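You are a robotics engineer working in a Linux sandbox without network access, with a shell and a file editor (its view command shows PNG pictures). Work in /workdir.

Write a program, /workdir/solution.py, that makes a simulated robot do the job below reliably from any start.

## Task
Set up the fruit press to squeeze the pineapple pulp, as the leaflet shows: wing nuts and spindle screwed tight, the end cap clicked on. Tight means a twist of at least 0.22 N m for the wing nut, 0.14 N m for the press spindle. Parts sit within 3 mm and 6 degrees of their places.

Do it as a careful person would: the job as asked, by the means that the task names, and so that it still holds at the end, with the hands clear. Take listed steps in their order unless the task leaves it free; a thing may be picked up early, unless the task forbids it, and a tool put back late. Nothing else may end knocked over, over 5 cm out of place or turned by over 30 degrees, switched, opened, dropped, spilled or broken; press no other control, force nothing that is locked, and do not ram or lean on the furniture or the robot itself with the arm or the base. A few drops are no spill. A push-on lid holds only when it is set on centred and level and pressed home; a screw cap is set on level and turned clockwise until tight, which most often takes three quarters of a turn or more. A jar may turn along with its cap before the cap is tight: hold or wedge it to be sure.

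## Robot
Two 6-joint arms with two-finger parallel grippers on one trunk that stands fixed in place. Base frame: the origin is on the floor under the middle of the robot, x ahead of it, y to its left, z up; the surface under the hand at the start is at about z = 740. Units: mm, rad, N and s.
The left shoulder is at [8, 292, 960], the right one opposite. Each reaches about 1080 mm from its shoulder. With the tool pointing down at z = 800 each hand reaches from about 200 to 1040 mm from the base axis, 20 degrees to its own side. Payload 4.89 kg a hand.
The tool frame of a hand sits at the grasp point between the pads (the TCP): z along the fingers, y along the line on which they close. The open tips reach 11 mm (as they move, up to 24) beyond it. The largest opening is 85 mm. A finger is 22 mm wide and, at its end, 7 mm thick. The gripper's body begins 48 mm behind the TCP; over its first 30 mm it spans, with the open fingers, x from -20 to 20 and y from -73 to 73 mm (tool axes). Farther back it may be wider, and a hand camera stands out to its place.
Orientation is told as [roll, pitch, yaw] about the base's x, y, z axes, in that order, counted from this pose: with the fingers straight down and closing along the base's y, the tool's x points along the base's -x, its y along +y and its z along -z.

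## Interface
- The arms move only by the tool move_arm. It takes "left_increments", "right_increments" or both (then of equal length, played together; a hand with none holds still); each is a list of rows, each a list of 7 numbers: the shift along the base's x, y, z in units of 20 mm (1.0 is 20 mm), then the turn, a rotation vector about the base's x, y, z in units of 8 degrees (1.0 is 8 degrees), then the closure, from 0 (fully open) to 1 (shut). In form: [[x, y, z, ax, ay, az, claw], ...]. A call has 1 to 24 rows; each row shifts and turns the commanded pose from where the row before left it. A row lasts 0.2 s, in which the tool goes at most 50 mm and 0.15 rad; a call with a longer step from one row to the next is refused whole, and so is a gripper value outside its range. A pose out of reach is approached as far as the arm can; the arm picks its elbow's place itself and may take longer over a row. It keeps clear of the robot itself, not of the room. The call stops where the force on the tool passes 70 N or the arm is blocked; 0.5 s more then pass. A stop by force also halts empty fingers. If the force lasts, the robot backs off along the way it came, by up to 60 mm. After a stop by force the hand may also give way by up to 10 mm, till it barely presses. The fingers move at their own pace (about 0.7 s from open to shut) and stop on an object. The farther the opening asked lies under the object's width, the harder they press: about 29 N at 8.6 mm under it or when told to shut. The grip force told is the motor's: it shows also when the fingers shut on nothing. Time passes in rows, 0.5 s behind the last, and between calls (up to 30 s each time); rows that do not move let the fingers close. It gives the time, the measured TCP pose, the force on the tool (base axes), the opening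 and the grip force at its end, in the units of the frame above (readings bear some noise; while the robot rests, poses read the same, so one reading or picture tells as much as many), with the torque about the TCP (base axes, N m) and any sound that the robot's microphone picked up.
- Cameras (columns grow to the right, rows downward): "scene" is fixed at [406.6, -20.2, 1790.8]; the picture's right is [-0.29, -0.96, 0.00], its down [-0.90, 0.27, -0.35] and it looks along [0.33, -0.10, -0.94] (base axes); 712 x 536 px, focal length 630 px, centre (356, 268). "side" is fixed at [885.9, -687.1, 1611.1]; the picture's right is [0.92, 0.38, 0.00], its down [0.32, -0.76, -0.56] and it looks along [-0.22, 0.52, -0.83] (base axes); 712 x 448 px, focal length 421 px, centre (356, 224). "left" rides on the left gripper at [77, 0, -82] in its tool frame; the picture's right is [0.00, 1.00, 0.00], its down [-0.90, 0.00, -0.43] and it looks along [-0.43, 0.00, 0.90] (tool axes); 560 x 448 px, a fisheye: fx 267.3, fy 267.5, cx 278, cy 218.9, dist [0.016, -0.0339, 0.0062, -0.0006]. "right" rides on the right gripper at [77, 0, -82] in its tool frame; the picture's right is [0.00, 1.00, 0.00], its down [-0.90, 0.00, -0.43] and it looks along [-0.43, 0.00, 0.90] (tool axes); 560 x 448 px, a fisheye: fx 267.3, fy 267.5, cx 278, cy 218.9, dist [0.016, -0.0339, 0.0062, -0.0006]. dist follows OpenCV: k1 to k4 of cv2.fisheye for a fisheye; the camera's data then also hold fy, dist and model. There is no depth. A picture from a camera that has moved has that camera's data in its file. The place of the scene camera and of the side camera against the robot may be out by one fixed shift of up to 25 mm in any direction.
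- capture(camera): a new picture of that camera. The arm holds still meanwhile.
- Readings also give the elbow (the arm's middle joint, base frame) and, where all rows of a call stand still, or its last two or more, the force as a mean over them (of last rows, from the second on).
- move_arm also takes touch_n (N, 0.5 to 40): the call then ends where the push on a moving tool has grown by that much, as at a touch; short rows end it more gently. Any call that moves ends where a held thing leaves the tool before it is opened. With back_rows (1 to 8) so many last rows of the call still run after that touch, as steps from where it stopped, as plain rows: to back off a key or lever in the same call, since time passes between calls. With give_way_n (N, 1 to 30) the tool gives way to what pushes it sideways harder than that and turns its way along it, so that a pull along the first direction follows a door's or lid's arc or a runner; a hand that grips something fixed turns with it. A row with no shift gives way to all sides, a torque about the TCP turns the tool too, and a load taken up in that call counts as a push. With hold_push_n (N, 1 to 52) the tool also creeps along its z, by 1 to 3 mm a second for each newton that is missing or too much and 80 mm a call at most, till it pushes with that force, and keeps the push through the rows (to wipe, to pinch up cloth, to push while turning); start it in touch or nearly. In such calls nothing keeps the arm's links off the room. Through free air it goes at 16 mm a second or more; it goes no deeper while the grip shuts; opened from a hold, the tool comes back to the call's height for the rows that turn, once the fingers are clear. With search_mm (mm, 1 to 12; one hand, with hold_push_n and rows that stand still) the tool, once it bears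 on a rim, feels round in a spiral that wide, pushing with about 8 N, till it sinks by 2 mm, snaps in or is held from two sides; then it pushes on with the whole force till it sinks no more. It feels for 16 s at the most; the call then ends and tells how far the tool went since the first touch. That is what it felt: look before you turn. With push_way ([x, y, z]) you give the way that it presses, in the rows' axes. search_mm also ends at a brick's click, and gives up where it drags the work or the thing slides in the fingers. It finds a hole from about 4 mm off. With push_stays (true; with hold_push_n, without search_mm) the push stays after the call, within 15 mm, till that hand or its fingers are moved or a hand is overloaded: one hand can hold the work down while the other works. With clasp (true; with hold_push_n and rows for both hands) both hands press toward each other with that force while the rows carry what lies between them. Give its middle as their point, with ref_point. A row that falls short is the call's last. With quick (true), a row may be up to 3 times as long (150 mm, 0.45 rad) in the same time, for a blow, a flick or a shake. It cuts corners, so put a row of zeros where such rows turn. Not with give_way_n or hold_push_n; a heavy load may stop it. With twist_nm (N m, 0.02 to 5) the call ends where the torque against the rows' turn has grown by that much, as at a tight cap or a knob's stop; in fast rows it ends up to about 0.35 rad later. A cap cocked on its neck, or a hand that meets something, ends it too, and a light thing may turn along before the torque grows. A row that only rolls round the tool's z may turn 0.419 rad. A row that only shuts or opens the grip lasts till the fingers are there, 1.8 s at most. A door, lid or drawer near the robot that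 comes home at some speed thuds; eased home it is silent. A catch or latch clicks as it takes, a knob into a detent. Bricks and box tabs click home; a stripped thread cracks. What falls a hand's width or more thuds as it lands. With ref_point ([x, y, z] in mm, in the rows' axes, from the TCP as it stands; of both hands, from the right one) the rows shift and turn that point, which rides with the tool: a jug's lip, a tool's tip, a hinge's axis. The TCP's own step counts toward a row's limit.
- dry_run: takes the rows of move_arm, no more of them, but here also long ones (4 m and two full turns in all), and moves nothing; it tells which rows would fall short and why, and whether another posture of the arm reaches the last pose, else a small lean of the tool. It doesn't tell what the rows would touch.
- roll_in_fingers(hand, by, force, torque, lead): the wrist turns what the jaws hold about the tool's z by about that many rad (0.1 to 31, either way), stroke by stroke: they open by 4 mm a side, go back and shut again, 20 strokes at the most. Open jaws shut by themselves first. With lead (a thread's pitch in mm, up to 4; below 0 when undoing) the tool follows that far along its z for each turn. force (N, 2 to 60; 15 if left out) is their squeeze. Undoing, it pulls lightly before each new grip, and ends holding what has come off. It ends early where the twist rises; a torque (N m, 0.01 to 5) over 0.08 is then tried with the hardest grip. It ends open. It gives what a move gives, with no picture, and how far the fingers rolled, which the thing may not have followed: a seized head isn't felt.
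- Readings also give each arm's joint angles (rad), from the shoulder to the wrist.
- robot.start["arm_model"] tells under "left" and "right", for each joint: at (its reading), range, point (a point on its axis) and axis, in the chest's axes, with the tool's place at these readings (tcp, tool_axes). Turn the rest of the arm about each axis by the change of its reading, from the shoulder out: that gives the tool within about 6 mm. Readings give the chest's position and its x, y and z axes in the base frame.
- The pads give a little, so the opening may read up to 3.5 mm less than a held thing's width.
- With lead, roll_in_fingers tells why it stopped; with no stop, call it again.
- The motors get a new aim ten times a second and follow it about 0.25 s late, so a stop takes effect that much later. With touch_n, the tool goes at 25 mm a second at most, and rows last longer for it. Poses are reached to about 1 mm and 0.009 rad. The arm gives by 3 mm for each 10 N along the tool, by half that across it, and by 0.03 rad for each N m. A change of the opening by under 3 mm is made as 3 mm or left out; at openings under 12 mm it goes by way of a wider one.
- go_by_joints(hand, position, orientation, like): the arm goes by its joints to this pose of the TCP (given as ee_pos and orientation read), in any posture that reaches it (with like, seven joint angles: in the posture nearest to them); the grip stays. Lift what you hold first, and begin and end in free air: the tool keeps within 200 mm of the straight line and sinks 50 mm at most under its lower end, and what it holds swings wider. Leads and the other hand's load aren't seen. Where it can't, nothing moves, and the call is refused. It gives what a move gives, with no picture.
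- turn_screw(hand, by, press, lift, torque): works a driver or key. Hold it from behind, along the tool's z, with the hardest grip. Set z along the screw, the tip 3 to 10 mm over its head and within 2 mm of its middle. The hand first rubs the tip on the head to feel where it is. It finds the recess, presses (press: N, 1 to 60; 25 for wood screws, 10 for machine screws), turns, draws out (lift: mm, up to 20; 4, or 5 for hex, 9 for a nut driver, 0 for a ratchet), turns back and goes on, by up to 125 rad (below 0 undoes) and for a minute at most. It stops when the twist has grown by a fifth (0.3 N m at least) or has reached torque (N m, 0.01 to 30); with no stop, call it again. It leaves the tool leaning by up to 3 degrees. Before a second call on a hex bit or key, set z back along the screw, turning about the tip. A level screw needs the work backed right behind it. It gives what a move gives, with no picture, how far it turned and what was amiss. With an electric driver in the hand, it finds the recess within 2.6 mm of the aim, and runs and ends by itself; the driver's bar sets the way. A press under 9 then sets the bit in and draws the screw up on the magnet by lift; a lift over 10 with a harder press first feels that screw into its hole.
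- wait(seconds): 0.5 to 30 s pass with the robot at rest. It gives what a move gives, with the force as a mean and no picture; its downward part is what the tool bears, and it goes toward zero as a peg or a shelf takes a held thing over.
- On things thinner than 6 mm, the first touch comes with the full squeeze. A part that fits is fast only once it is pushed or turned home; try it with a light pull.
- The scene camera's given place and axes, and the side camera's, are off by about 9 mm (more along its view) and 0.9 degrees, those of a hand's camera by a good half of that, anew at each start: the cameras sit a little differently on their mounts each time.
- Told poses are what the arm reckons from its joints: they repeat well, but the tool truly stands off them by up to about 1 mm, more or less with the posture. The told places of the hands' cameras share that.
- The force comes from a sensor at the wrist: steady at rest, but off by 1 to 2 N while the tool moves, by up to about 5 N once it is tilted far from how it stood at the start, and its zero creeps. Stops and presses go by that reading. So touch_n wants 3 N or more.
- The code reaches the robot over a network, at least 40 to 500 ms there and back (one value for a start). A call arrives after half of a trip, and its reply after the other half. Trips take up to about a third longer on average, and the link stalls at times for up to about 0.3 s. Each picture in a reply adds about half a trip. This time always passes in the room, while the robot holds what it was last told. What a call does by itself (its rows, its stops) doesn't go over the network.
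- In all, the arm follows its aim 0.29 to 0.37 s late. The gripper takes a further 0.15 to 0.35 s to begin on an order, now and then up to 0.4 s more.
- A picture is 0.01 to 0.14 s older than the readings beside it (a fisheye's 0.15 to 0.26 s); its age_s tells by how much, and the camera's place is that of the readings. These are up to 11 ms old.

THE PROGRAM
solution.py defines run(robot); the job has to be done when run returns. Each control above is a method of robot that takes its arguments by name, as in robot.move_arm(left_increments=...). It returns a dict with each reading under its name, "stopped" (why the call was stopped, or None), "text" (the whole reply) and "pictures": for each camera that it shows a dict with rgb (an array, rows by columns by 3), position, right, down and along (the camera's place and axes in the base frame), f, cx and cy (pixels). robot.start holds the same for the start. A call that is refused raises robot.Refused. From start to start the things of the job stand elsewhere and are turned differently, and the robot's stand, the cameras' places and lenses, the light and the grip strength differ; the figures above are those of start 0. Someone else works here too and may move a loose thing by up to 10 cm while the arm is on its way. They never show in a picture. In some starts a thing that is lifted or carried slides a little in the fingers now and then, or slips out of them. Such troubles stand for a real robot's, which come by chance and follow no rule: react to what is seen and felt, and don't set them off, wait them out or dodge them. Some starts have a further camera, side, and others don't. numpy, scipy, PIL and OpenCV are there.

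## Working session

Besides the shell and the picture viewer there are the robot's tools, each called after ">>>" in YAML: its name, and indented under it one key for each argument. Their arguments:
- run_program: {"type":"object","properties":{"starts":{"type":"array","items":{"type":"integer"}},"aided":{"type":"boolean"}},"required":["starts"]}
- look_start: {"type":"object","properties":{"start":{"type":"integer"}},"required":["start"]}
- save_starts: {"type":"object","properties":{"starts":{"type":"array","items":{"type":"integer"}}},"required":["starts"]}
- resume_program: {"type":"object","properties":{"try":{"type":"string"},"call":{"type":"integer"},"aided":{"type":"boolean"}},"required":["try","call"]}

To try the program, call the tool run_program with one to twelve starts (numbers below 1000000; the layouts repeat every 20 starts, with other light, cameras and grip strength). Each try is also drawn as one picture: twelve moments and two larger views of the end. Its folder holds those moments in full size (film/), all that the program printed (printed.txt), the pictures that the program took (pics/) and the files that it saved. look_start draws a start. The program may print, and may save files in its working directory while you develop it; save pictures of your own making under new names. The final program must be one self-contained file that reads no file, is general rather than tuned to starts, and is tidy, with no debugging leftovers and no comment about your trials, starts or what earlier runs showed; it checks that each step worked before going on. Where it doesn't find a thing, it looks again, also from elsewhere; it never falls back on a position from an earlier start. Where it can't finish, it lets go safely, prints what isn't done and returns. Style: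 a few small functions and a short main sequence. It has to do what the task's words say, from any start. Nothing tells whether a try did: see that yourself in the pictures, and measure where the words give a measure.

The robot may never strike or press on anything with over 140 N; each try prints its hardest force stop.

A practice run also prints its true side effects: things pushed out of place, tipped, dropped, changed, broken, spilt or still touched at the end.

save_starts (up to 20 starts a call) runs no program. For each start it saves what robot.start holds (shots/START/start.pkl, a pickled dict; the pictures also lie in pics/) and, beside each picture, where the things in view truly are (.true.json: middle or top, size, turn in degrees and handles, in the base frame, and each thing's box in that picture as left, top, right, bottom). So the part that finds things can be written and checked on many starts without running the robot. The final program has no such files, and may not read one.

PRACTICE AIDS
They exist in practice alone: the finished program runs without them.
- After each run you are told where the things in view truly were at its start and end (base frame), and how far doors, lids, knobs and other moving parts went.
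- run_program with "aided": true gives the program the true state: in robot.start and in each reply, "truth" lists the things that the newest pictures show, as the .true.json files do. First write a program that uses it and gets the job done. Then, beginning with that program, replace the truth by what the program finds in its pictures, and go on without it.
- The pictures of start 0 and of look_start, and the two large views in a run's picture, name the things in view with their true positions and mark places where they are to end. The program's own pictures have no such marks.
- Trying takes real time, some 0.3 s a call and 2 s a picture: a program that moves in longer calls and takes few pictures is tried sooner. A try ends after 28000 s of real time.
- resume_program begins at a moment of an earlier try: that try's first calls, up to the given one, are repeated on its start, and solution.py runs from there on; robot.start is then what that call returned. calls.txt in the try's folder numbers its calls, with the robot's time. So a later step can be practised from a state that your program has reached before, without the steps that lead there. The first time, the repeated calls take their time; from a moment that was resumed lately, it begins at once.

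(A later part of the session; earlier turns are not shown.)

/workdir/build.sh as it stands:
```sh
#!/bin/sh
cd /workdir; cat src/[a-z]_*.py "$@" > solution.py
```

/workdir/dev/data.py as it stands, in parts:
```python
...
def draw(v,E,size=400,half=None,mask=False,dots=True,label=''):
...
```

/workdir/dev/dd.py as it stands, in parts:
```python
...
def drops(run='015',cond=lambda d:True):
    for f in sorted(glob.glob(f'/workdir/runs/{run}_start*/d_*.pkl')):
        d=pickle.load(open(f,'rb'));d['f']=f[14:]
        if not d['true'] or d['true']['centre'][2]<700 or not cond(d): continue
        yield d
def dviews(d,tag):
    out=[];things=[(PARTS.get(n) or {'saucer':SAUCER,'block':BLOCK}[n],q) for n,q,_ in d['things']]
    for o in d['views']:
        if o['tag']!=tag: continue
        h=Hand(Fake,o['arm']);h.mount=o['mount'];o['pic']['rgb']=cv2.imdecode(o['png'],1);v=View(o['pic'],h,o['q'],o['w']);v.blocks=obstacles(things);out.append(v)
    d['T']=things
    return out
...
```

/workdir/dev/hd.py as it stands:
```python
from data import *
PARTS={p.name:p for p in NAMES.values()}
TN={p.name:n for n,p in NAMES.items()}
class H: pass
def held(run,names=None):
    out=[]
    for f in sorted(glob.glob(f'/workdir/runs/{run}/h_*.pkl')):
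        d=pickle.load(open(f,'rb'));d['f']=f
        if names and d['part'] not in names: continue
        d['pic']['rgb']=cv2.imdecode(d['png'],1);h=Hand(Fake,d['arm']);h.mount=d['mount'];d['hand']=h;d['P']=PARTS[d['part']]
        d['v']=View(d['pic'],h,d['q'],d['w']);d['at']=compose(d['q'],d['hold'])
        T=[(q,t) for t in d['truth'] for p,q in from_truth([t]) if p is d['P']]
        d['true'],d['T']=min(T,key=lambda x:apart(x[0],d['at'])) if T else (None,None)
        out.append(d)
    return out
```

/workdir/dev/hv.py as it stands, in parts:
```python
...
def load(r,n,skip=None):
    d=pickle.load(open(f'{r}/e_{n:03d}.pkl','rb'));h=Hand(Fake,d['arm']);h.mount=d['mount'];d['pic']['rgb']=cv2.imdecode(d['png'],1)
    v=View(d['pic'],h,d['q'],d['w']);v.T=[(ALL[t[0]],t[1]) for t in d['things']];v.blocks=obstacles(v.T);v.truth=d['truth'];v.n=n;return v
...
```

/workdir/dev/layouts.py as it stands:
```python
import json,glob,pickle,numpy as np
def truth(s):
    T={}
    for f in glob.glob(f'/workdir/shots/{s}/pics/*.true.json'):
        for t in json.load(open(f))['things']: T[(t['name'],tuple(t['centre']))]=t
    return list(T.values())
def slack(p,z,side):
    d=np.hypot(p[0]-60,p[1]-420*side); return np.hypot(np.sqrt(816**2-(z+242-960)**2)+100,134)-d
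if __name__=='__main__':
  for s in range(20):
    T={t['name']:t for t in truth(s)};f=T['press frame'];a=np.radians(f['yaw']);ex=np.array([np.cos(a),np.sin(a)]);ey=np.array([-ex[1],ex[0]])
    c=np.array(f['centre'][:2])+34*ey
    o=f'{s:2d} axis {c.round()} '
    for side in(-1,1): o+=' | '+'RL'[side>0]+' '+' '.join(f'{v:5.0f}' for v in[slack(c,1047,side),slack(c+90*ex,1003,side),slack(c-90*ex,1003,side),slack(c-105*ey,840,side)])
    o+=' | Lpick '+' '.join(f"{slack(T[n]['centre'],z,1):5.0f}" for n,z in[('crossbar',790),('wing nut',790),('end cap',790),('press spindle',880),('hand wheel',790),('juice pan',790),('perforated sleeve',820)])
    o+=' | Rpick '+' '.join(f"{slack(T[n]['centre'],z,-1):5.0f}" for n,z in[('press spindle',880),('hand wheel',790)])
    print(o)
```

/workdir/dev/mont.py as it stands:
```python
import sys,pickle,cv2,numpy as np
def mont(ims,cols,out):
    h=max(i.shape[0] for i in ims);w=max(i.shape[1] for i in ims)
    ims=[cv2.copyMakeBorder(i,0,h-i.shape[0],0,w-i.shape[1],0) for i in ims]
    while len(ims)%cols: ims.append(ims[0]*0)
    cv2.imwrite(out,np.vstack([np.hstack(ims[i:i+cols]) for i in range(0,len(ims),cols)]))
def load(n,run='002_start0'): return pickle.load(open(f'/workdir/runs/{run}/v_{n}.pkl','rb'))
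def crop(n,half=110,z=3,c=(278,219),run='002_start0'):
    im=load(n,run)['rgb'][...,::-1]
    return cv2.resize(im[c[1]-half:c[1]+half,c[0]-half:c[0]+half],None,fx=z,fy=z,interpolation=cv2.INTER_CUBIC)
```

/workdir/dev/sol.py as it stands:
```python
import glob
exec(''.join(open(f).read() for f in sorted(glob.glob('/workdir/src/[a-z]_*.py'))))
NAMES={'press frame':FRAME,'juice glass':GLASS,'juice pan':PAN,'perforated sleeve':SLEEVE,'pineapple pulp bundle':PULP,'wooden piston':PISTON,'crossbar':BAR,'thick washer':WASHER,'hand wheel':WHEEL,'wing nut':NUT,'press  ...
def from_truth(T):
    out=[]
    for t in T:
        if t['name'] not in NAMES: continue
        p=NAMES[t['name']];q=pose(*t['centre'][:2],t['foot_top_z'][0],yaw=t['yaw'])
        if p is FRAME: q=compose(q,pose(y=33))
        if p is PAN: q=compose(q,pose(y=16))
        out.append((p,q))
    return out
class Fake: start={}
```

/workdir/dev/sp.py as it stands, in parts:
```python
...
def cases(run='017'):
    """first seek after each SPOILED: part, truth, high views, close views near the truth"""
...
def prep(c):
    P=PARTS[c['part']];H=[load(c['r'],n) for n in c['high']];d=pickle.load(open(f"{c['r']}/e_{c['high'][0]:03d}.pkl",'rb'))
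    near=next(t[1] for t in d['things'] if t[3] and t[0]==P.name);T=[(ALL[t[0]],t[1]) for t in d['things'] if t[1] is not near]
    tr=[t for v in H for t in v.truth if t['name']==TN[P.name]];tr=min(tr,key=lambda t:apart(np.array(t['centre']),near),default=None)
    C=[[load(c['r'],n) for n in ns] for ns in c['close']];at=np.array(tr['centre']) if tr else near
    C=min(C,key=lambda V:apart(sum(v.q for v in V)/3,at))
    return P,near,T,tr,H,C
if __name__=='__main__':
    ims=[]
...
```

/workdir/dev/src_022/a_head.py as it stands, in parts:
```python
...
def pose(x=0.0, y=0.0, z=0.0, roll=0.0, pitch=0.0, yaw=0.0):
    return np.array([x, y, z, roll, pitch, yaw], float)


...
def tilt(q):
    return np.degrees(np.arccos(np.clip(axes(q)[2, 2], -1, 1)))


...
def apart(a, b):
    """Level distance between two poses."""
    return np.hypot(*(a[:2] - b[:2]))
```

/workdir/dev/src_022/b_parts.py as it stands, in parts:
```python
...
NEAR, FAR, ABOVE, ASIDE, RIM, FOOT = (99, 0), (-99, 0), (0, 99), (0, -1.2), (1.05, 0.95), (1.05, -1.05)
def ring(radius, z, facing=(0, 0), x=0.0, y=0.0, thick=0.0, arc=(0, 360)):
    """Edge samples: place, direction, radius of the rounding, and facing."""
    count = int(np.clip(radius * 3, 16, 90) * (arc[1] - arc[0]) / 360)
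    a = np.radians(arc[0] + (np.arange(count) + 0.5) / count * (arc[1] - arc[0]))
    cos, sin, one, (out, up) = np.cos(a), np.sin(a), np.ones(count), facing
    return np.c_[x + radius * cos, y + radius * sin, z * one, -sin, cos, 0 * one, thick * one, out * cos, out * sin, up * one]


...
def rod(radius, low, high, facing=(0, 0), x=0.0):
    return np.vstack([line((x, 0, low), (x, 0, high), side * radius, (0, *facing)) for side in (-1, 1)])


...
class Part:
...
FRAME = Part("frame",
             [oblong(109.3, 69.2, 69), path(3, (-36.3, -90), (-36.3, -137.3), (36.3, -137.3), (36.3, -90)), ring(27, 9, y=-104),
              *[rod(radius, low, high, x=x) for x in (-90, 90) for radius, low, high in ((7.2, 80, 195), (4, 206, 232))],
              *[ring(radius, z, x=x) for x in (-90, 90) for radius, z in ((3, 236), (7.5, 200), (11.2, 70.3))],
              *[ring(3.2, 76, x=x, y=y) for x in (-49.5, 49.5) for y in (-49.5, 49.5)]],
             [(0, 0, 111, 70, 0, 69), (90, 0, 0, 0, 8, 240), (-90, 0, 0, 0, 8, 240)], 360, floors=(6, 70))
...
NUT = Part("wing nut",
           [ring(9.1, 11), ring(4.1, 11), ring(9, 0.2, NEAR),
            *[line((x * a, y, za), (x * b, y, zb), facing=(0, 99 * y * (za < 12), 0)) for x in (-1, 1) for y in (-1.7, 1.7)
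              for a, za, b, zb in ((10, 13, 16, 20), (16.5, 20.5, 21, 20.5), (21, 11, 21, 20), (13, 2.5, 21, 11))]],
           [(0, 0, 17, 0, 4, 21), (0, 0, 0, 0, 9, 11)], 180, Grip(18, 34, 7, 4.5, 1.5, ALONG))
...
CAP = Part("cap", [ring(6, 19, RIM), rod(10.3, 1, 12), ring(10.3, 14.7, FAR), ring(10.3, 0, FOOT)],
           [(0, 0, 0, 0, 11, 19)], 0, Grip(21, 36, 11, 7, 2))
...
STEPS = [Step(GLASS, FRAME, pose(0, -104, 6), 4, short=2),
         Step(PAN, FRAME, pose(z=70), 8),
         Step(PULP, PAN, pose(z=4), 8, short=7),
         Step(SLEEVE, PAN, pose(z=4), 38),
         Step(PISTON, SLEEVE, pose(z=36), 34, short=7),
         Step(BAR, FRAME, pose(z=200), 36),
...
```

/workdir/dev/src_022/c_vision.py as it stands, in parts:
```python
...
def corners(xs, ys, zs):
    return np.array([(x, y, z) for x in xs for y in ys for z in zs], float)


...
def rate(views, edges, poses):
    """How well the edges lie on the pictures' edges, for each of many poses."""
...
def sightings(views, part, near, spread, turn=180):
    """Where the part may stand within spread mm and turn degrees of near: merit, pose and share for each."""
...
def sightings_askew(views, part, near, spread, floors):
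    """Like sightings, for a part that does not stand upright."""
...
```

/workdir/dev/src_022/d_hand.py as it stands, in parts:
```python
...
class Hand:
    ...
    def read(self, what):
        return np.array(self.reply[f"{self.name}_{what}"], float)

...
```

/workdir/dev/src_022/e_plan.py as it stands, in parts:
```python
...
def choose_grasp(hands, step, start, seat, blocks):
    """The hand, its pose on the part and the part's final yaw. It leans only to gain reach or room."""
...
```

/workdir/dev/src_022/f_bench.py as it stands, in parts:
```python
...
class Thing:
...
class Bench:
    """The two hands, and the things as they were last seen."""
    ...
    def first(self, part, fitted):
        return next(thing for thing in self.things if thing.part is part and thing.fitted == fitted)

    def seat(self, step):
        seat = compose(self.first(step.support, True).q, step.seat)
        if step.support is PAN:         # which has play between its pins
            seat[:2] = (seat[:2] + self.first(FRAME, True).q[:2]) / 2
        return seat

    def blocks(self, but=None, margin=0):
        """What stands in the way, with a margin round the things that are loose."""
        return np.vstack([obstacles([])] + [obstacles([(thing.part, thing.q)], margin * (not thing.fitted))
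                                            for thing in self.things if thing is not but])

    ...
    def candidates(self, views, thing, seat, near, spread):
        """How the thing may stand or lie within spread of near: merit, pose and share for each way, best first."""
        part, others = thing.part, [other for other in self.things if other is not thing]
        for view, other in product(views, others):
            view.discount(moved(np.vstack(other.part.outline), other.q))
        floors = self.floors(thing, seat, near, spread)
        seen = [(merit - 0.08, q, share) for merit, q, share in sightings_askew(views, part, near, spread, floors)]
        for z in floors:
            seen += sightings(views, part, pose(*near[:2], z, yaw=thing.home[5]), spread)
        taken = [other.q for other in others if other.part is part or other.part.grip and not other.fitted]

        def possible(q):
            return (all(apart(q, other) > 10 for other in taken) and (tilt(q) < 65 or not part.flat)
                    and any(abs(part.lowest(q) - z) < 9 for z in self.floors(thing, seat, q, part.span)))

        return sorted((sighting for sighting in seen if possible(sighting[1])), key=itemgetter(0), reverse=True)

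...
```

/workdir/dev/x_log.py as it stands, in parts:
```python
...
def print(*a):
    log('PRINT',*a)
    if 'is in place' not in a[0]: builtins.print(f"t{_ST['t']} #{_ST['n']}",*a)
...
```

```bash
cd /workdir/dev && sed -n 1,30p hv.py && cat > cp1.py <<'E'
from sp import *
def fits(V,P,near,floors):
    S=[(m-.08,q,s) for m,q,s in sightings_askew(V,P,near,22,floors)]
    for z in floors: S+=sightings(V,P,pose(*near[:2],z),22)
    return sorted(S,key=lambda s:-s[0])
R='/workdir/runs/022_start94'
cs=[('94a',R,[671,677,683],[661,663,665],pose(832,-204),[740]),('94b',R,[712,717,722],[703,705,707],pose(642,-327),[740,748])]
for c in cases():
    if c['part']=='cap' and c['close']:
        P,near,T,tr,H,C=prep(c);ns=min(c['close'],key=lambda ns:apart(load(c['r'],ns[0]).q,C[0].q))
        cs.append((c['id'],c['r'],ns,c['high'],pose(*(sum(v.q for v in C)/3)[:2]),[740,748]))
def one(c):
    cv2.setNumThreads(1);name,r,close,high,near,floors=c;o=''
    for lab,ns in (('all',close+high),('close',close)):
        V=[load(r,n) for n in ns]
        o+=f'{name} {lab}: '+' '.join(f't{tilt(q):.0f}:{m:.2f}/{s:.2f}'.replace('0.','.') for m,q,s in fits(V,CAP,near,floors)[:11])+'\n'
    return o
if __name__=='__main__':
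    for o in Pool(2).imap(one,cs): print(o,end='')
E
export OMP_NUM_THREADS=1; time python3 cp1.py
```

```text
from hd import *
import re,sys,collections,sol
from multiprocessing import Pool
ALL=dict(PARTS,saucer=SAUCER,block=BLOCK)
def load(r,n,skip=None):
    d=pickle.load(open(f'{r}/e_{n:03d}.pkl','rb'));h=Hand(Fake,d['arm']);h.mount=d['mount'];d['pic']['rgb']=cv2.imdecode(d['png'],1)
    v=View(d['pic'],h,d['q'],d['w']);v.T=[(ALL[t[0]],t[1]) for t in d['things']];v.blocks=obstacles(v.T);v.truth=d['truth'];v.n=n;return v
def one(r):
    cv2.setNumThreads(1);caps=[];out=[]
    for l in open(r+'/log.txt'):
        if m:=re.match(r'#(\d+) capture (left|right)',l): caps.append(int(m[1]))
        if m:=re.match(r'   locate (.*) in (\d) spread (8|10) shares \[(.*?)\] \[(.*?)\] moved\[(.*?)\]',l):
            P=PARTS[m[1]]
            if P is FRAME: continue
            V=[load(r,n) for n in caps[-int(m[2]):]];x,y,z,yaw=map(float,m[5].split());mv=list(map(float,m[6].split()))
            near=pose(x-mv[0],y-mv[1],z,yaw=yaw-mv[2]);_,q,s=max(sightings(V,P,near,int(m[3]),6 if m[3]=='8' else 8),key=lambda s:s[0])
            out.append((P.name,m[3],max(map(float,m[4].split())),s,apart(q,pose(x,y)),r[-2:],caps[-1]))
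    return out
if __name__=='__main__':
    R=sum(Pool(2).map(one,sorted(glob.glob(f'/workdir/runs/{sys.argv[1]}_start*'))),[]);D=collections.defaultdict(list)
    for r in R: D[r[1],r[0]].append(r)
    for k,v in sorted(D.items()):
        a=np.array([r[2:5] for r in v]);w=min(v,key=lambda r:r[3]);print(f'{k[0]:2s} {k[1]:9s} n{len(v)} old med {np.median(a[:,0]):.2f} min {a[:,0].min():.2f} | new med {np.median(a[:,1]):.2f} min {a[:,1].min():.2f} ({w[5]}#{w[6]}) shift max {a[:,2].max():.1f}')
94a all: t13:.98/.55 t13:.97/.57 t12:.96/.55 t86:.94/.67 t12:.93/.55 t54:.84/.50 t0:.83/.45 t32:.83/.47 t67:.72/.50 t0:.30/.19 t0:.24/.17
94a close: t86:.88/.67 t13:.83/.47 t13:.81/.46 t13:.81/.46 t13:.79/.47 t34:.74/.42 t53:.69/.41 t93:.67/.49 t0:.57/.23 t0:.33/.20 t0:.30/.21
94b all: t87:1.01/.67 t0:.98/.51 t2:.97/.50 t14:.95/.49 t14:.95/.48 t15:.95/.49 t0:.87/.43 t15:.84/.49 t93:.78/.47 t84:.77/.41 t0:.45/.28
94b close: t87:.96/.70 t21:.89/.51 t15:.85/.47 t15:.82/.46 t15:.78/.42 t23:.78/.51 t15:.74/.44 t0:.69/.34 t54:.65/.34 t0:.60/.30 t0:.33/.19
32cap all: t0:1.08/.58 t9:1.06/.55 t8:1.05/.56 t9:1.04/.53 t9:1.02/.53 t41:.99/.57 t0:.98/.44 t89:.93/.61 t68:.91/.52 t68:.80/.51 t0:.45/.29
32cap close: t10:1.11/.67 t10:1.06/.60 t0:.99/.54 t91:.98/.58 t0:.96/.48 t8:.96/.50 t9:.95/.49 t66:.89/.52 t90:.83/.54 t67:.80/.52 t0:.42/.28
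33cap all: t0:1.47/.71 t1:1.46/.74 t1:1.46/.74 t1:1.46/.73 t1:1.45/.73 t0:1.38/.64 t2:1.10/.74 t180:1.03/.67 t168:1.02/.66 t166:.97/.61 t0:.29/.20
33cap close: t1:1.44/.76 t1:1.44/.76 t1:1.43/.76 t2:1.43/.75 t0:1.41/.71 t0:1.34/.64 t168:1.01/.68 t165:.99/.66 t16:.93/.59 t16:.92/.59 t0:.26/.18
35cap all: t3:1.44/.70 t3:1.44/.70 t3:1.44/.70 t3:1.44/.70 t0:1.43/.65 t0:1.43/.65 t167:1.07/.70 t4:1.05/.69 t168:1.02/.65 t18:.97/.63 t0:.49/.37
35cap close: t3:1.39/.70 t3:1.39/.70 t3:1.38/.70 t0:1.38/.66 t3:1.38/.69 t0:1.38/.65 t167:1.01/.67 t169:.98/.64 t15:.96/.63 t12:.89/.56 t0:.51/.44
37cap all: t0:1.49/.70 t2:1.45/.71 t2:1.45/.71 t0:1.45/.67 t2:1.45/.71 t2:1.44/.71 t6:1.13/.75 t6:1.11/.73 t167:1.05/.66 t10:1.00/.64 t0:.34/.26
37cap close: t1:1.42/.73 t0:1.42/.69 t1:1.41/.73 t1:1.41/.72 t1:1.41/.72 t0:1.39/.67 t3:1.11/.74 t4:1.09/.73 t3:1.08/.72 t4:1.07/.74 t0:.44/.36
40cap all: t1:1.42/.71 t1:1.41/.70 t1:1.41/.70 t1:1.41/.70 t0:1.38/.65 t0:1.34/.62 t18:.97/.62 t14:.96/.61 t15:.93/.57 t12:.93/.57 t0:.31/.24
40cap close: t1:1.38/.72 t1:1.38/.72 t1:1.38/.72 t1:1.37/.71 t0:1.33/.65 t0:1.27/.61 t1:1.06/.73 t29:.94/.61 t17:.93/.60 t11:.92/.58 t0:.33/.27
43cap all: t1:1.43/.71 t1:1.43/.71 t1:1.42/.70 t1:1.42/.70 t0:1.41/.67 t0:1.41/.67 t8:1.03/.67 t168:1.01/.66 t168:.97/.61 t52:.83/.50 t0:.35/.27
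43cap close: t1:1.42/.75 t2:1.41/.74 t2:1.41/.74 t1:1.40/.73 t0:1.35/.66 t0:1.32/.63 t166:.97/.64 t166:.94/.61 t9:.94/.62 t19:.91/.59 t0:.38/.31
real	1m45.659s
user	3m23.595s
sys	0m2.811s
```

```bash
cd /workdir/dev && cat > cp2.py <<'E'
from cp1 import *
import sol
def model(k):
    E=[ring(6,19,RIM),rod(10.3,1,12),ring(10.3,14.7,FAR),ring(10.3,0,FOOT)]
    if k>=1: E=[ring(6,19,RIM),rod(10.3,1,13),ring(10.3,14.7,(-1.05,1.05) if k==2 else FAR),ring(10.3,0,FOOT),ring(4,0,(0,-99))]
    return Part('cap',E,CAP.blocks,0,CAP.grip)
def two(a):
    c,k=a;cv2.setNumThreads(1);name,r,close,high,near,floors=c;P=model(k)
    V=[load(r,n) for n in close+high];F=fits(V,P,near,floors);R=rate(V,P.edges,np.array([q for _,q,_ in F]))
    o=f'{name} m{k}: '
    for lab,lo,hi in (('up',0,.01),('lean',.01,60),('side',60,120),('flip',120,181)):
        G=[(x+s,x,s,m,tilt(q)) for (m,q,s),x in zip(F,R) if lo<=tilt(q)<hi]
        if G: g=max(G);o+=f' {lab} t{g[4]:.0f} r{g[1]:.2f}+s{g[2]:.2f}={g[0]:.2f} (m{g[3]:.2f})'.replace('0.','.')
    return o
if __name__=='__main__':
    for o in Pool(2).imap(two,[(c,k) for c in cs[:6] for k in (0,1)]): print(o)
E
export OMP_NUM_THREADS=1; time python3 cp2.py; python3 sp.py cap
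```

```text
94a m0:  up t0 r.50+s.45=.96 (m.83) lean t13 r.58+s.57=1.16 (m.97) side t86 r.54+s.67=1.21 (m.94)
94a m1:  up t0 r.47+s.41=.88 (m.75) lean t12 r.58+s.58=1.16 (m.91) side t86 r.56+s.67=1.23 (m.95)
94b m0:  up t0 r.56+s.51=1.07 (m.98) lean t14 r.60+s.49=1.09 (m.95) side t87 r.52+s.67=1.19 (m1.01)
94b m1:  up t0 r.56+s.50=1.06 (m.91) lean t16 r.62+s.51=1.13 (m.91) side t87 r.54+s.67=1.22 (m1.01)
32cap m0:  up t0 r.58+s.58=1.16 (m1.08) lean t41 r.68+s.57=1.26 (m.99) side t68 r.61+s.52=1.13 (m.91)
32cap m1:  up t0 r.56+s.51=1.07 (m.93) lean t41 r.68+s.59=1.27 (m1.04) side t68 r.61+s.53=1.14 (m.95)
33cap m0:  up t0 r.89+s.71=1.60 (m1.47) lean t2 r.91+s.74=1.65 (m1.10) flip t180 r.84+s.67=1.51 (m1.03)
33cap m1:  up t0 r.89+s.73=1.61 (m1.45) lean t1 r.91+s.74=1.66 (m1.43)
35cap m0:  up t0 r.93+s.65=1.58 (m1.43) lean t3 r.91+s.70=1.61 (m1.44) flip t167 r.83+s.70=1.53 (m1.07)
35cap m1:  up t0 r.93+s.66=1.59 (m1.35) lean t3 r.91+s.71=1.62 (m1.40) flip t168 r.84+s.70=1.55 (m1.08)
37cap m0:  up t0 r.90+s.70=1.60 (m1.49) lean t6 r.90+s.75=1.65 (m1.13) flip t167 r.83+s.66=1.49 (m1.05)
37cap m1:  up t0 r.90+s.71=1.61 (m1.47) lean t2 r.92+s.73=1.65 (m1.44)
real	1m37.602s
user	3m7.691s
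sys	0m3.992s
```

View /tmp/m.png

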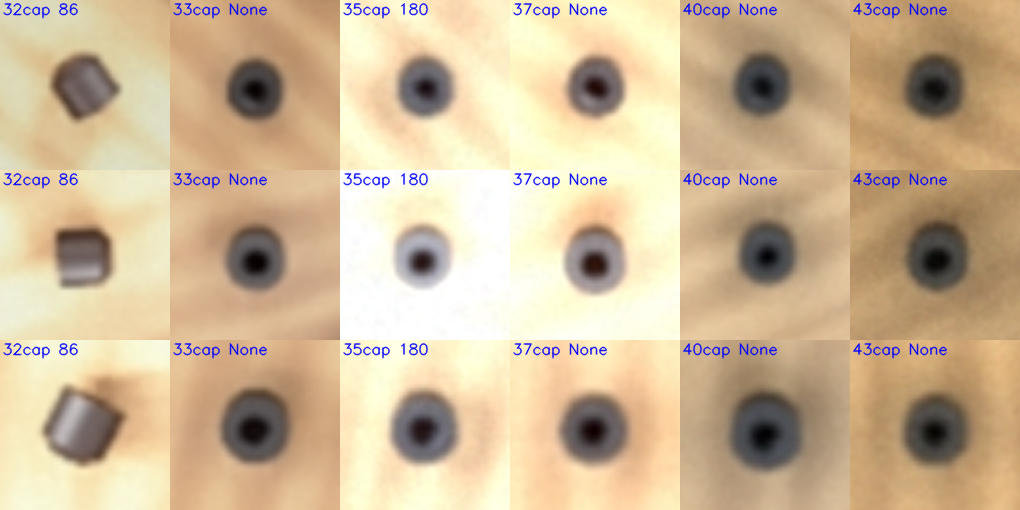

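```bash
cd /workdir && grep -n -E 'PRINT|candidates|DROPTRUTH wing' runs/019_start58/log.txt | tail -14 | cut -c1-190; cat dev/v7.py; cat dev/dd.py | head -30; cat dev/hd.py | head -30
```

```text
271:PRINT The washer is in place.
303:PRINT The washer is in place.
316:PRINT Setback: the wing nut has slipped out of the fingers.
327:   candidates wing nut spread 140 22s 0.61/0.42[635 -397 758]t60 0.60/0.32[665 -254 750]t0 0.58/0.33[631 -339 756]t0 0.57/0.35[609 -199 820]t0 
342:   candidates wing nut spread 22 11s 0.44/0.27[634 -396 758]t0 0.41/0.25[638 -396 757]t29 0.36/0.22[622 -415 750]t0 0.36/0.21[641 -417 750]t0 
355:   candidates wing nut spread 22 13s 0.43/0.24[646 -253 750]t19 0.43/0.26[646 -253 747]t18 0.42/0.21[665 -255 750]t0 0.42/0.22[645 -256 750]t0 
370:   candidates wing nut spread 22 11s 0.51/0.33[638 -334 751]t45 0.47/0.29[635 -339 750]t0 0.44/0.26[636 -334 761]t20 0.43/0.26[644 -319 751]t6 
384:   candidates wing nut spread 22 12s 0.47/0.30[617 -179 756]t0 0.47/0.32[616 -177 750]t0 0.44/0.28[616 -186 744]t21 0.39/0.25[632 -177 756]t0 
403:   candidates wing nut spread (350, 620) 73s 0.74/0.44[645 497 756]t0 0.72/0.41[645 497 756]t0 0.70/0.39[815 498 756]t0 0.69/0.38[814 498 756]t0 
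419:   candidates wing nut spread 22 8s 0.57/0.36[653 490 750]t0 0.57/0.38[642 490 755]t4 0.56/0.38[647 490 755]t4 0.55/0.38[647 490 756]t3 
435:   candidates wing nut spread 22 7s 0.57/0.41[814 492 751]t10 0.50/0.35[813 490 750]t6 0.50/0.31[813 491 750]t0 0.49/0.33[791 490 750]t4 
451:   candidates wing nut spread 22 8s 0.51/0.31[690 497 750]t0 0.51/0.30[655 488 750]t0 0.51/0.29[661 496 750]t0 0.51/0.28[672 496 750]t0 
467:   candidates wing nut spread 22 8s 0.54/0.35[629 490 750]t0 0.54/0.34[616 490 750]t0 0.52/0.35[633 490 751]t7 0.52/0.35[639 491 748]t7 
468:PRINT Stopped: the wing nut is not to be seen. Not done: wing nut, wing nut, spindle, wheel, cap.
from hv import *
r,part=sys.argv[1],sys.argv[2];at=np.array(list(map(float,sys.argv[3].split(','))));ims=[]
for n in map(int,sys.argv[4:]):
    v=load('/workdir/runs/'+r,n);rr=float(part)
    E=np.c_[at+corners((-rr,rr),(-rr,rr),(0,)),np.tile([1,0,0,0,0,0,0],(4,1))];ims.append(draw(v,E,300,dots=False,label=str(n)))
cv2.imwrite('/tmp/m.png',np.hstack(ims))
from hd import *
def drops(run='015',cond=lambda d:True):
    for f in sorted(glob.glob(f'/workdir/runs/{run}_start*/d_*.pkl')):
        d=pickle.load(open(f,'rb'));d['f']=f[14:]
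        if not d['true'] or d['true']['centre'][2]<700 or not cond(d): continue
        yield d
def dviews(d,tag):
    out=[];things=[(PARTS.get(n) or {'saucer':SAUCER,'block':BLOCK}[n],q) for n,q,_ in d['things']]
    for o in d['views']:
        if o['tag']!=tag: continue
        h=Hand(Fake,o['arm']);h.mount=o['mount'];o['pic']['rgb']=cv2.imdecode(o['png'],1);v=View(o['pic'],h,o['q'],o['w']);v.blocks=obstacles(things);out.append(v)
    d['T']=things
    return out
if __name__=='__main__':
    ims=[]
    for d in drops(cond=lambda d:d['true']['tilt']>8):
        V=dviews(d,'close') or dviews(d,'around');c=np.array(d['true']['centre']);r=max(d['true']['size'])/2+6
        E=np.c_[c+corners((-r,r),(-r,r),(0,))*.85,np.tile([1,0,0,0,0,0,0],(4,1))]
        ims.append(draw(V[0],E,200,dots=False,label=f"{d['f'][9:-4]} t{d['true']['tilt']}"))
    print(len(ims));ims+=[ims[0]*0]*(-len(ims)%7)
    cv2.imwrite('/tmp/m.png',np.vstack([np.hstack(ims[i:i+7]) for i in range(0,len(ims),7)]))
from data import *
PARTS={p.name:p for p in NAMES.values()}
TN={p.name:n for n,p in NAMES.items()}
class H: pass
def held(run,names=None):
    out=[]
    for f in sorted(glob.glob(f'/workdir/runs/{run}/h_*.pkl')):
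        d=pickle.load(open(f,'rb'));d['f']=f
        if names and d['part'] not in names: continue
        d['pic']['rgb']=cv2.imdecode(d['png'],1);h=Hand(Fake,d['arm']);h.mount=d['mount'];d['hand']=h;d['P']=PARTS[d['part']]
        d['v']=View(d['pic'],h,d['q'],d['w']);d['at']=compose(d['q'],d['hold'])
        T=[(q,t) for t in d['truth'] for p,q in from_truth([t]) if p is d['P']]
        d['true'],d['T']=min(T,key=lambda x:apart(x[0],d['at'])) if T else (None,None)
        out.append(d)
    return out
```

```bash
cd /workdir && sed -n '304,342p' runs/019_start58/log.txt | cut -c1-170 | grep -E 'capture|==|left the|locate|hold'; cd dev; python3 - <<'E'
from dd import *
ims=[]
for d in drops(cond=lambda d:d['true']['name'] in('wing nut','end cap')):
    t=d['true'];print(d['f'],t['name'],t['tilt'],np.round(t['centre']),sorted({o['tag'] for o in d['views']}))
    if t['tilt']>8:
        V=dviews(d,'close') or dviews(d,'around');c=np.array(t['centre'])
        E=np.c_[c+corners((-24,24),(-24,24),(0,)),np.tile([1,0,0,0,0,0,0],(4,1))]
        ims.append(np.vstack([draw(v,E,190,dots=False,label=f"t{t['tilt']}") for v in (V*2)[:2]]))
cv2.imwrite('/tmp/m.png',np.hstack(ims));print(NUT.flat,NUT.size,NUT.middle)
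E
```

```text
== wing nut at [646 -401 748 0 0 2]: right grasp[0.0 0.0 27.4 0.0 0.0 0.0] yaw 105
#193 capture right
   locate wing nut in 1 spread 8 shares [0.74 0.74] [645.7 -400.7 748.0 3.0] moved[-0.1 0.2 0.7] 
#197 capture right
   hold wing nut share 0.41 stay 0.42 [0.4 0.0 -27.5 0.0 0.0 0.0]  at[645.7 -400.8 748.0 0.0 0.0 3.0] 
#201 capture scene
#207 capture right
#209 capture right
#211 capture right
#216 capture right
#221 capture right
#225 capture right
015_start0/d_08.pkl wing nut 0 [ 543. -391.  758.] ['around', 'close']
015_start0/d_09.pkl wing nut 43 [ 590. -399.  754.] ['around', 'close']
015_start0/d_12.pkl end cap 0 [ 700. -117.  819.] ['around', 'close']
015_start1/d_08.pkl wing nut 0 [ 602. -164.  750.] ['around', 'close']
015_start1/d_09.pkl wing nut 125 [ 601. -397.  756.] ['around', 'close']
015_start1/d_12.pkl end cap 0 [ 573. -441.  757.] ['around', 'close']
015_start10/d_08.pkl wing nut 0 [ 418. -268.  758.] ['around', 'close']
015_start10/d_09.pkl wing nut 127 [ 446. -341.  755.] ['around', 'close']
015_start10/d_12.pkl end cap 0 [ 443. -317.  757.] ['around', 'close']
015_start13/d_08.pkl wing nut 0 [ 523. -291.  758.] ['around', 'close']
015_start13/d_09.pkl wing nut 90 [ 527. -367.  757.] ['around', 'close']
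015_start13/d_12.pkl end cap 0 [ 529. -393.  757.] ['around', 'close']
015_start17/d_08.pkl wing nut 0 [ 518. -382.  758.] ['around', 'close']
015_start17/d_09.pkl wing nut 0 [ 520. -431.  758.] ['around', 'close']
015_start17/d_12.pkl end cap 0 [ 522. -476.  757.] ['around', 'close']
015_start3/d_08.pkl wing nut 125 [ 582. -325.  748.] ['around', 'close']
015_start3/d_09.pkl wing nut 0 [ 521. -523.  758.] ['around', 'close']
015_start5/d_08.pkl wing nut 125 [ 575. -410.  756.] ['around', 'close']
015_start5/d_09.pkl wing nut 0 [ 571. -447.  758.] ['around', 'close']
015_start5/d_12.pkl end cap 0 [ 568. -495.  757.] ['around', 'close']
015_start7/d_08.pkl wing nut 0 [ 513. -333.  750.] ['around', 'close']
015_start7/d_09.pkl wing nut 0 [ 445. -373.  758.] ['around', 'close']
True 21.068697159530295 [ 0.   0.  10.5  0.   0.   0. ]
```

View /tmp/m.png

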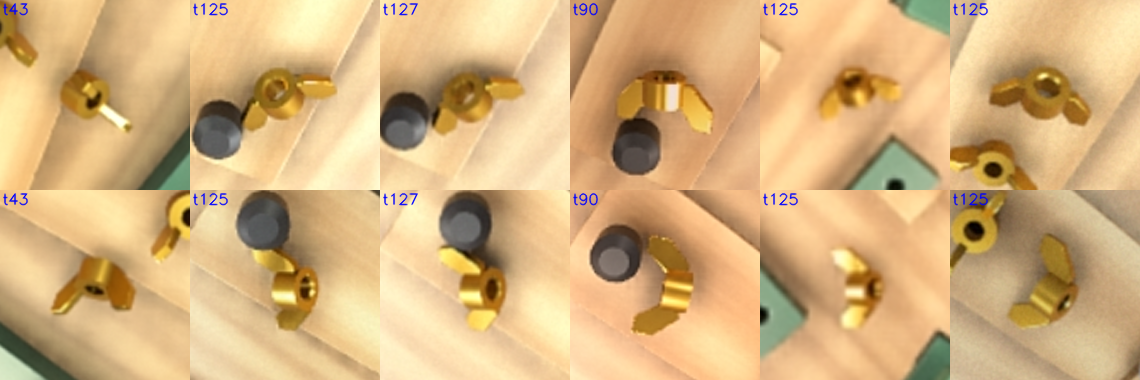

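```bash
cd /workdir && python3 - <<'E'
p='src/f_bench.py';s=open(p).read()
a="""        seen = [(merit - 0.08, q, share) for merit, q, share in sightings_askew(views, part, near, spread, floors)]
"""
b="""        seen = [(merit - 0.08 * (tilt(q) < 65), q, share)       # a lean has to fit clearly better than standing upright
                for merit, q, share in sightings_askew(views, part, near, spread, floors)]
"""
assert a in s;open(p,'w').write(s.replace(a,b))
E
cat dev/t1.py; sed -n 1,25p dev/data.py
```

```text
from data import *
from layouts import truth
import time
H=list(hands().values())
for s in(0,5,9,14,16,18,19):
    T=[Thing(p,q,p is FRAME) for p,q in from_truth(truth(s))];b=Bench(Fake);b.things=T;t0=time.time();o=''
    for st in STEPS:
        t=b.first(st.part,False);h,g,y=choose_grasp(b.hands,st,t.q,b.seat(st),b.blocks(t));t.q=np.r_[b.seat(st)[:5],y];t.fitted=True;o+=f' {st.part.name[:3]}:{h.name[0]}{g[4]:.0f}'
    print(s,o,time.time()-t0)
from sol import *
import pickle,functools
from mont import mont
@functools.lru_cache(3)
def data(s):
    D=pickle.load(open(glob.glob(f'/workdir/runs/01[01]_start{s}/data.pkl')[0],'rb'))
    for d in D: d['pic']['rgb']=cv2.imdecode(d['pic']['png'],1)
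    return D
def hands(): return {n:Hand(Fake,n) for n in('left','right')}
def views(D,H,f): return [View(d['pic'],H[d['arm']],d['q'],d['w']) for d in D if f(d)]
def alltruth(ds):
    T=[]
    for d in ds:
        for p,q in from_truth(d['truth']):
            T=[t for t in T if not(t[0] is p and(p not in(WASHER,NUT) or apart(t[1],q)<20))]+[(p,q)]
    return T
def draw(v,E,size=400,half=None,mask=False,dots=True,label=''):
    uv=v.project(v.outline(E));c=np.round((uv.min(0)+uv.max(0))/2)
    half=half or np.ptp(uv,axis=0).max()/2+10;z=size/2/half
    rgb=v.picture['rgb'][...,::-1].copy()
    if mask: rgb[v.free==0]=rgb[v.free==0]//2+np.uint8([100,0,0])
    M=np.array([[z,0,size/2-z*c[0]],[0,z,size/2-z*c[1]]]);im=cv2.warpAffine(rgb,M,(size,size),flags=cv2.INTER_CUBIC)
    if dots:
        for p in uv@M[:,:2].T+M[:,2]: cv2.circle(im,tuple(int(x) for x in np.round(p*8)),8,(255,0,255),-1,cv2.LINE_AA,3)
    cv2.putText(im,label,(2,14),0,.5,(255,0,0),1,cv2.LINE_AA)
```

```bash
cd /workdir/dev && cat > t3.py <<'E'
from data import *
from layouts import truth
from multiprocessing import Pool
def one(a):
    s,dx,dy,dyaw=a
    T=[Thing(p,q+pose(dx,dy),p is FRAME) for p,q in from_truth(truth(s))];b=Bench(Fake);b.things=T;o=''
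    f=b.first(FRAME,True);f.q[5]+=dyaw
    for st in STEPS:
        t=b.first(st.part,False)
        try: h,g,y=choose_grasp(b.hands,st,t.q,b.seat(st),b.blocks(t));o+=f' {st.part.name[:3]}:{g[4]:.0f}'*bool(abs(g[4])>20)
        except Trouble: o+=f' !!{st.part.name}';y=b.seat(st)[5]
        t.q=np.r_[b.seat(st)[:5],y];t.fitted=True
    return f'{a} frame {f.q[[0,1,5]].round()}{o}'
if __name__=='__main__':
    print([(s,*from_truth([t for t in truth(s) if t["name"]=="press frame"])[0][1][[0,1,5]].round().astype(int).tolist()) for s in range(20)])
    C=[(9,25,0,0),(9,15,-60,0),(9,0,0,35),(9,0,0,-70),(16,30,0,0),(16,20,0,180),(14,40,0,0),(19,30,0,90),(0,40,0,0),(7,-60,0,0),(4,-60,0,0),(3,-60,-60,0),(10,-50,0,0),(2,0,-60,0),(1,0,80,0)]
    for o in Pool(2).imap(one,C): print(o,flush=True)
E
export OMP_NUM_THREADS=1; time timeout 560 python3 t3.py
```

```text
[(0, 717, -96, -84), (1, 694, 1, -89), (2, 704, -167, -95), (3, 615, -156, 102), (4, 546, -64, -177), (5, 754, -101, -94), (6, 766, -113, -82), (7, 619, -52, -87), (8, 690, 67, 93), (9, 844, -99, -107), (10, 517, -29, -174), (11, 633, 37, 88), (12, 754, -101, -85), (13, 652, 2, 81), (14, 802, 69, -71), (15, 582, 31, 152), (16, 829, 43, -85), (17, 645, -138, -180), (18, 724, -135, -90), (19, 824, -30, -90)]
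(9, 25, 0, 0) frame [ 869.  -99. -107.] sle:-22 pis:-22 win:-28
(9, 15, -60, 0) frame [ 859. -159. -107.] sle:-28 pis:-28
(9, 0, 0, 35) frame [844. -99. -72.]
(9, 0, 0, -70) frame [ 844.  -99. -177.] was:-22 win:-28
(16, 30, 0, 0) frame [859.  43. -85.] cro:28 spi:-28 whe:-22 cap:-22
(16, 20, 0, 180) frame [849.  43.  95.] cro:28 spi:-22 whe:-22
(14, 40, 0, 0) frame [842.  69. -71.] cro:-28 win:-22 spi:-28 whe:-22 cap:-22
(19, 30, 0, 90) frame [854. -30.   0.] was:-28 win:-28
(0, 40, 0, 0) frame [757. -96. -84.] pan:28
(7, -60, 0, 0) frame [559. -52. -87.]
(4, -60, 0, 0) frame [ 486.  -64. -177.]
(3, -60, -60, 0) frame [ 555. -216.  102.]
(10, -50, 0, 0) frame [ 467.  -29. -174.]
(2, 0, -60, 0) frame [ 704. -227.  -95.]
(1, 0, 80, 0) frame [694.  81. -89.]
real	0m46.269s
user	1m24.143s
sys	0m0.130s
```

```bash
cd /workdir && ./build.sh && python3 -c "import solution" && grep -n -i -E 'open\(|pickle|truth|start [0-9]|trial|debug|TODO|log\(' solution.py; wc -l solution.py; awk 'length>130' solution.py | wc -l; tail -5 solution.py; cp solution.py dev/solution_023.py
```

```text
1240:    bench, todo = Bench(robot), list(STEPS)
1243:        while todo:
1244:            do_step(bench, todo[0])
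1245:            print(f"The {todo.pop(0).part.name} is in place.")
1247:        print(f"Stopped: {why}. Not done: {', '.join(step.part.name for step in todo)}.")
1251 solution.py
1
        print(f"Stopped: {why}. Not done: {', '.join(step.part.name for step in todo)}.")
        let_go(bench)
    for hand in bench.hands:
        with suppress(Trouble):
            bench.park(hand)
```

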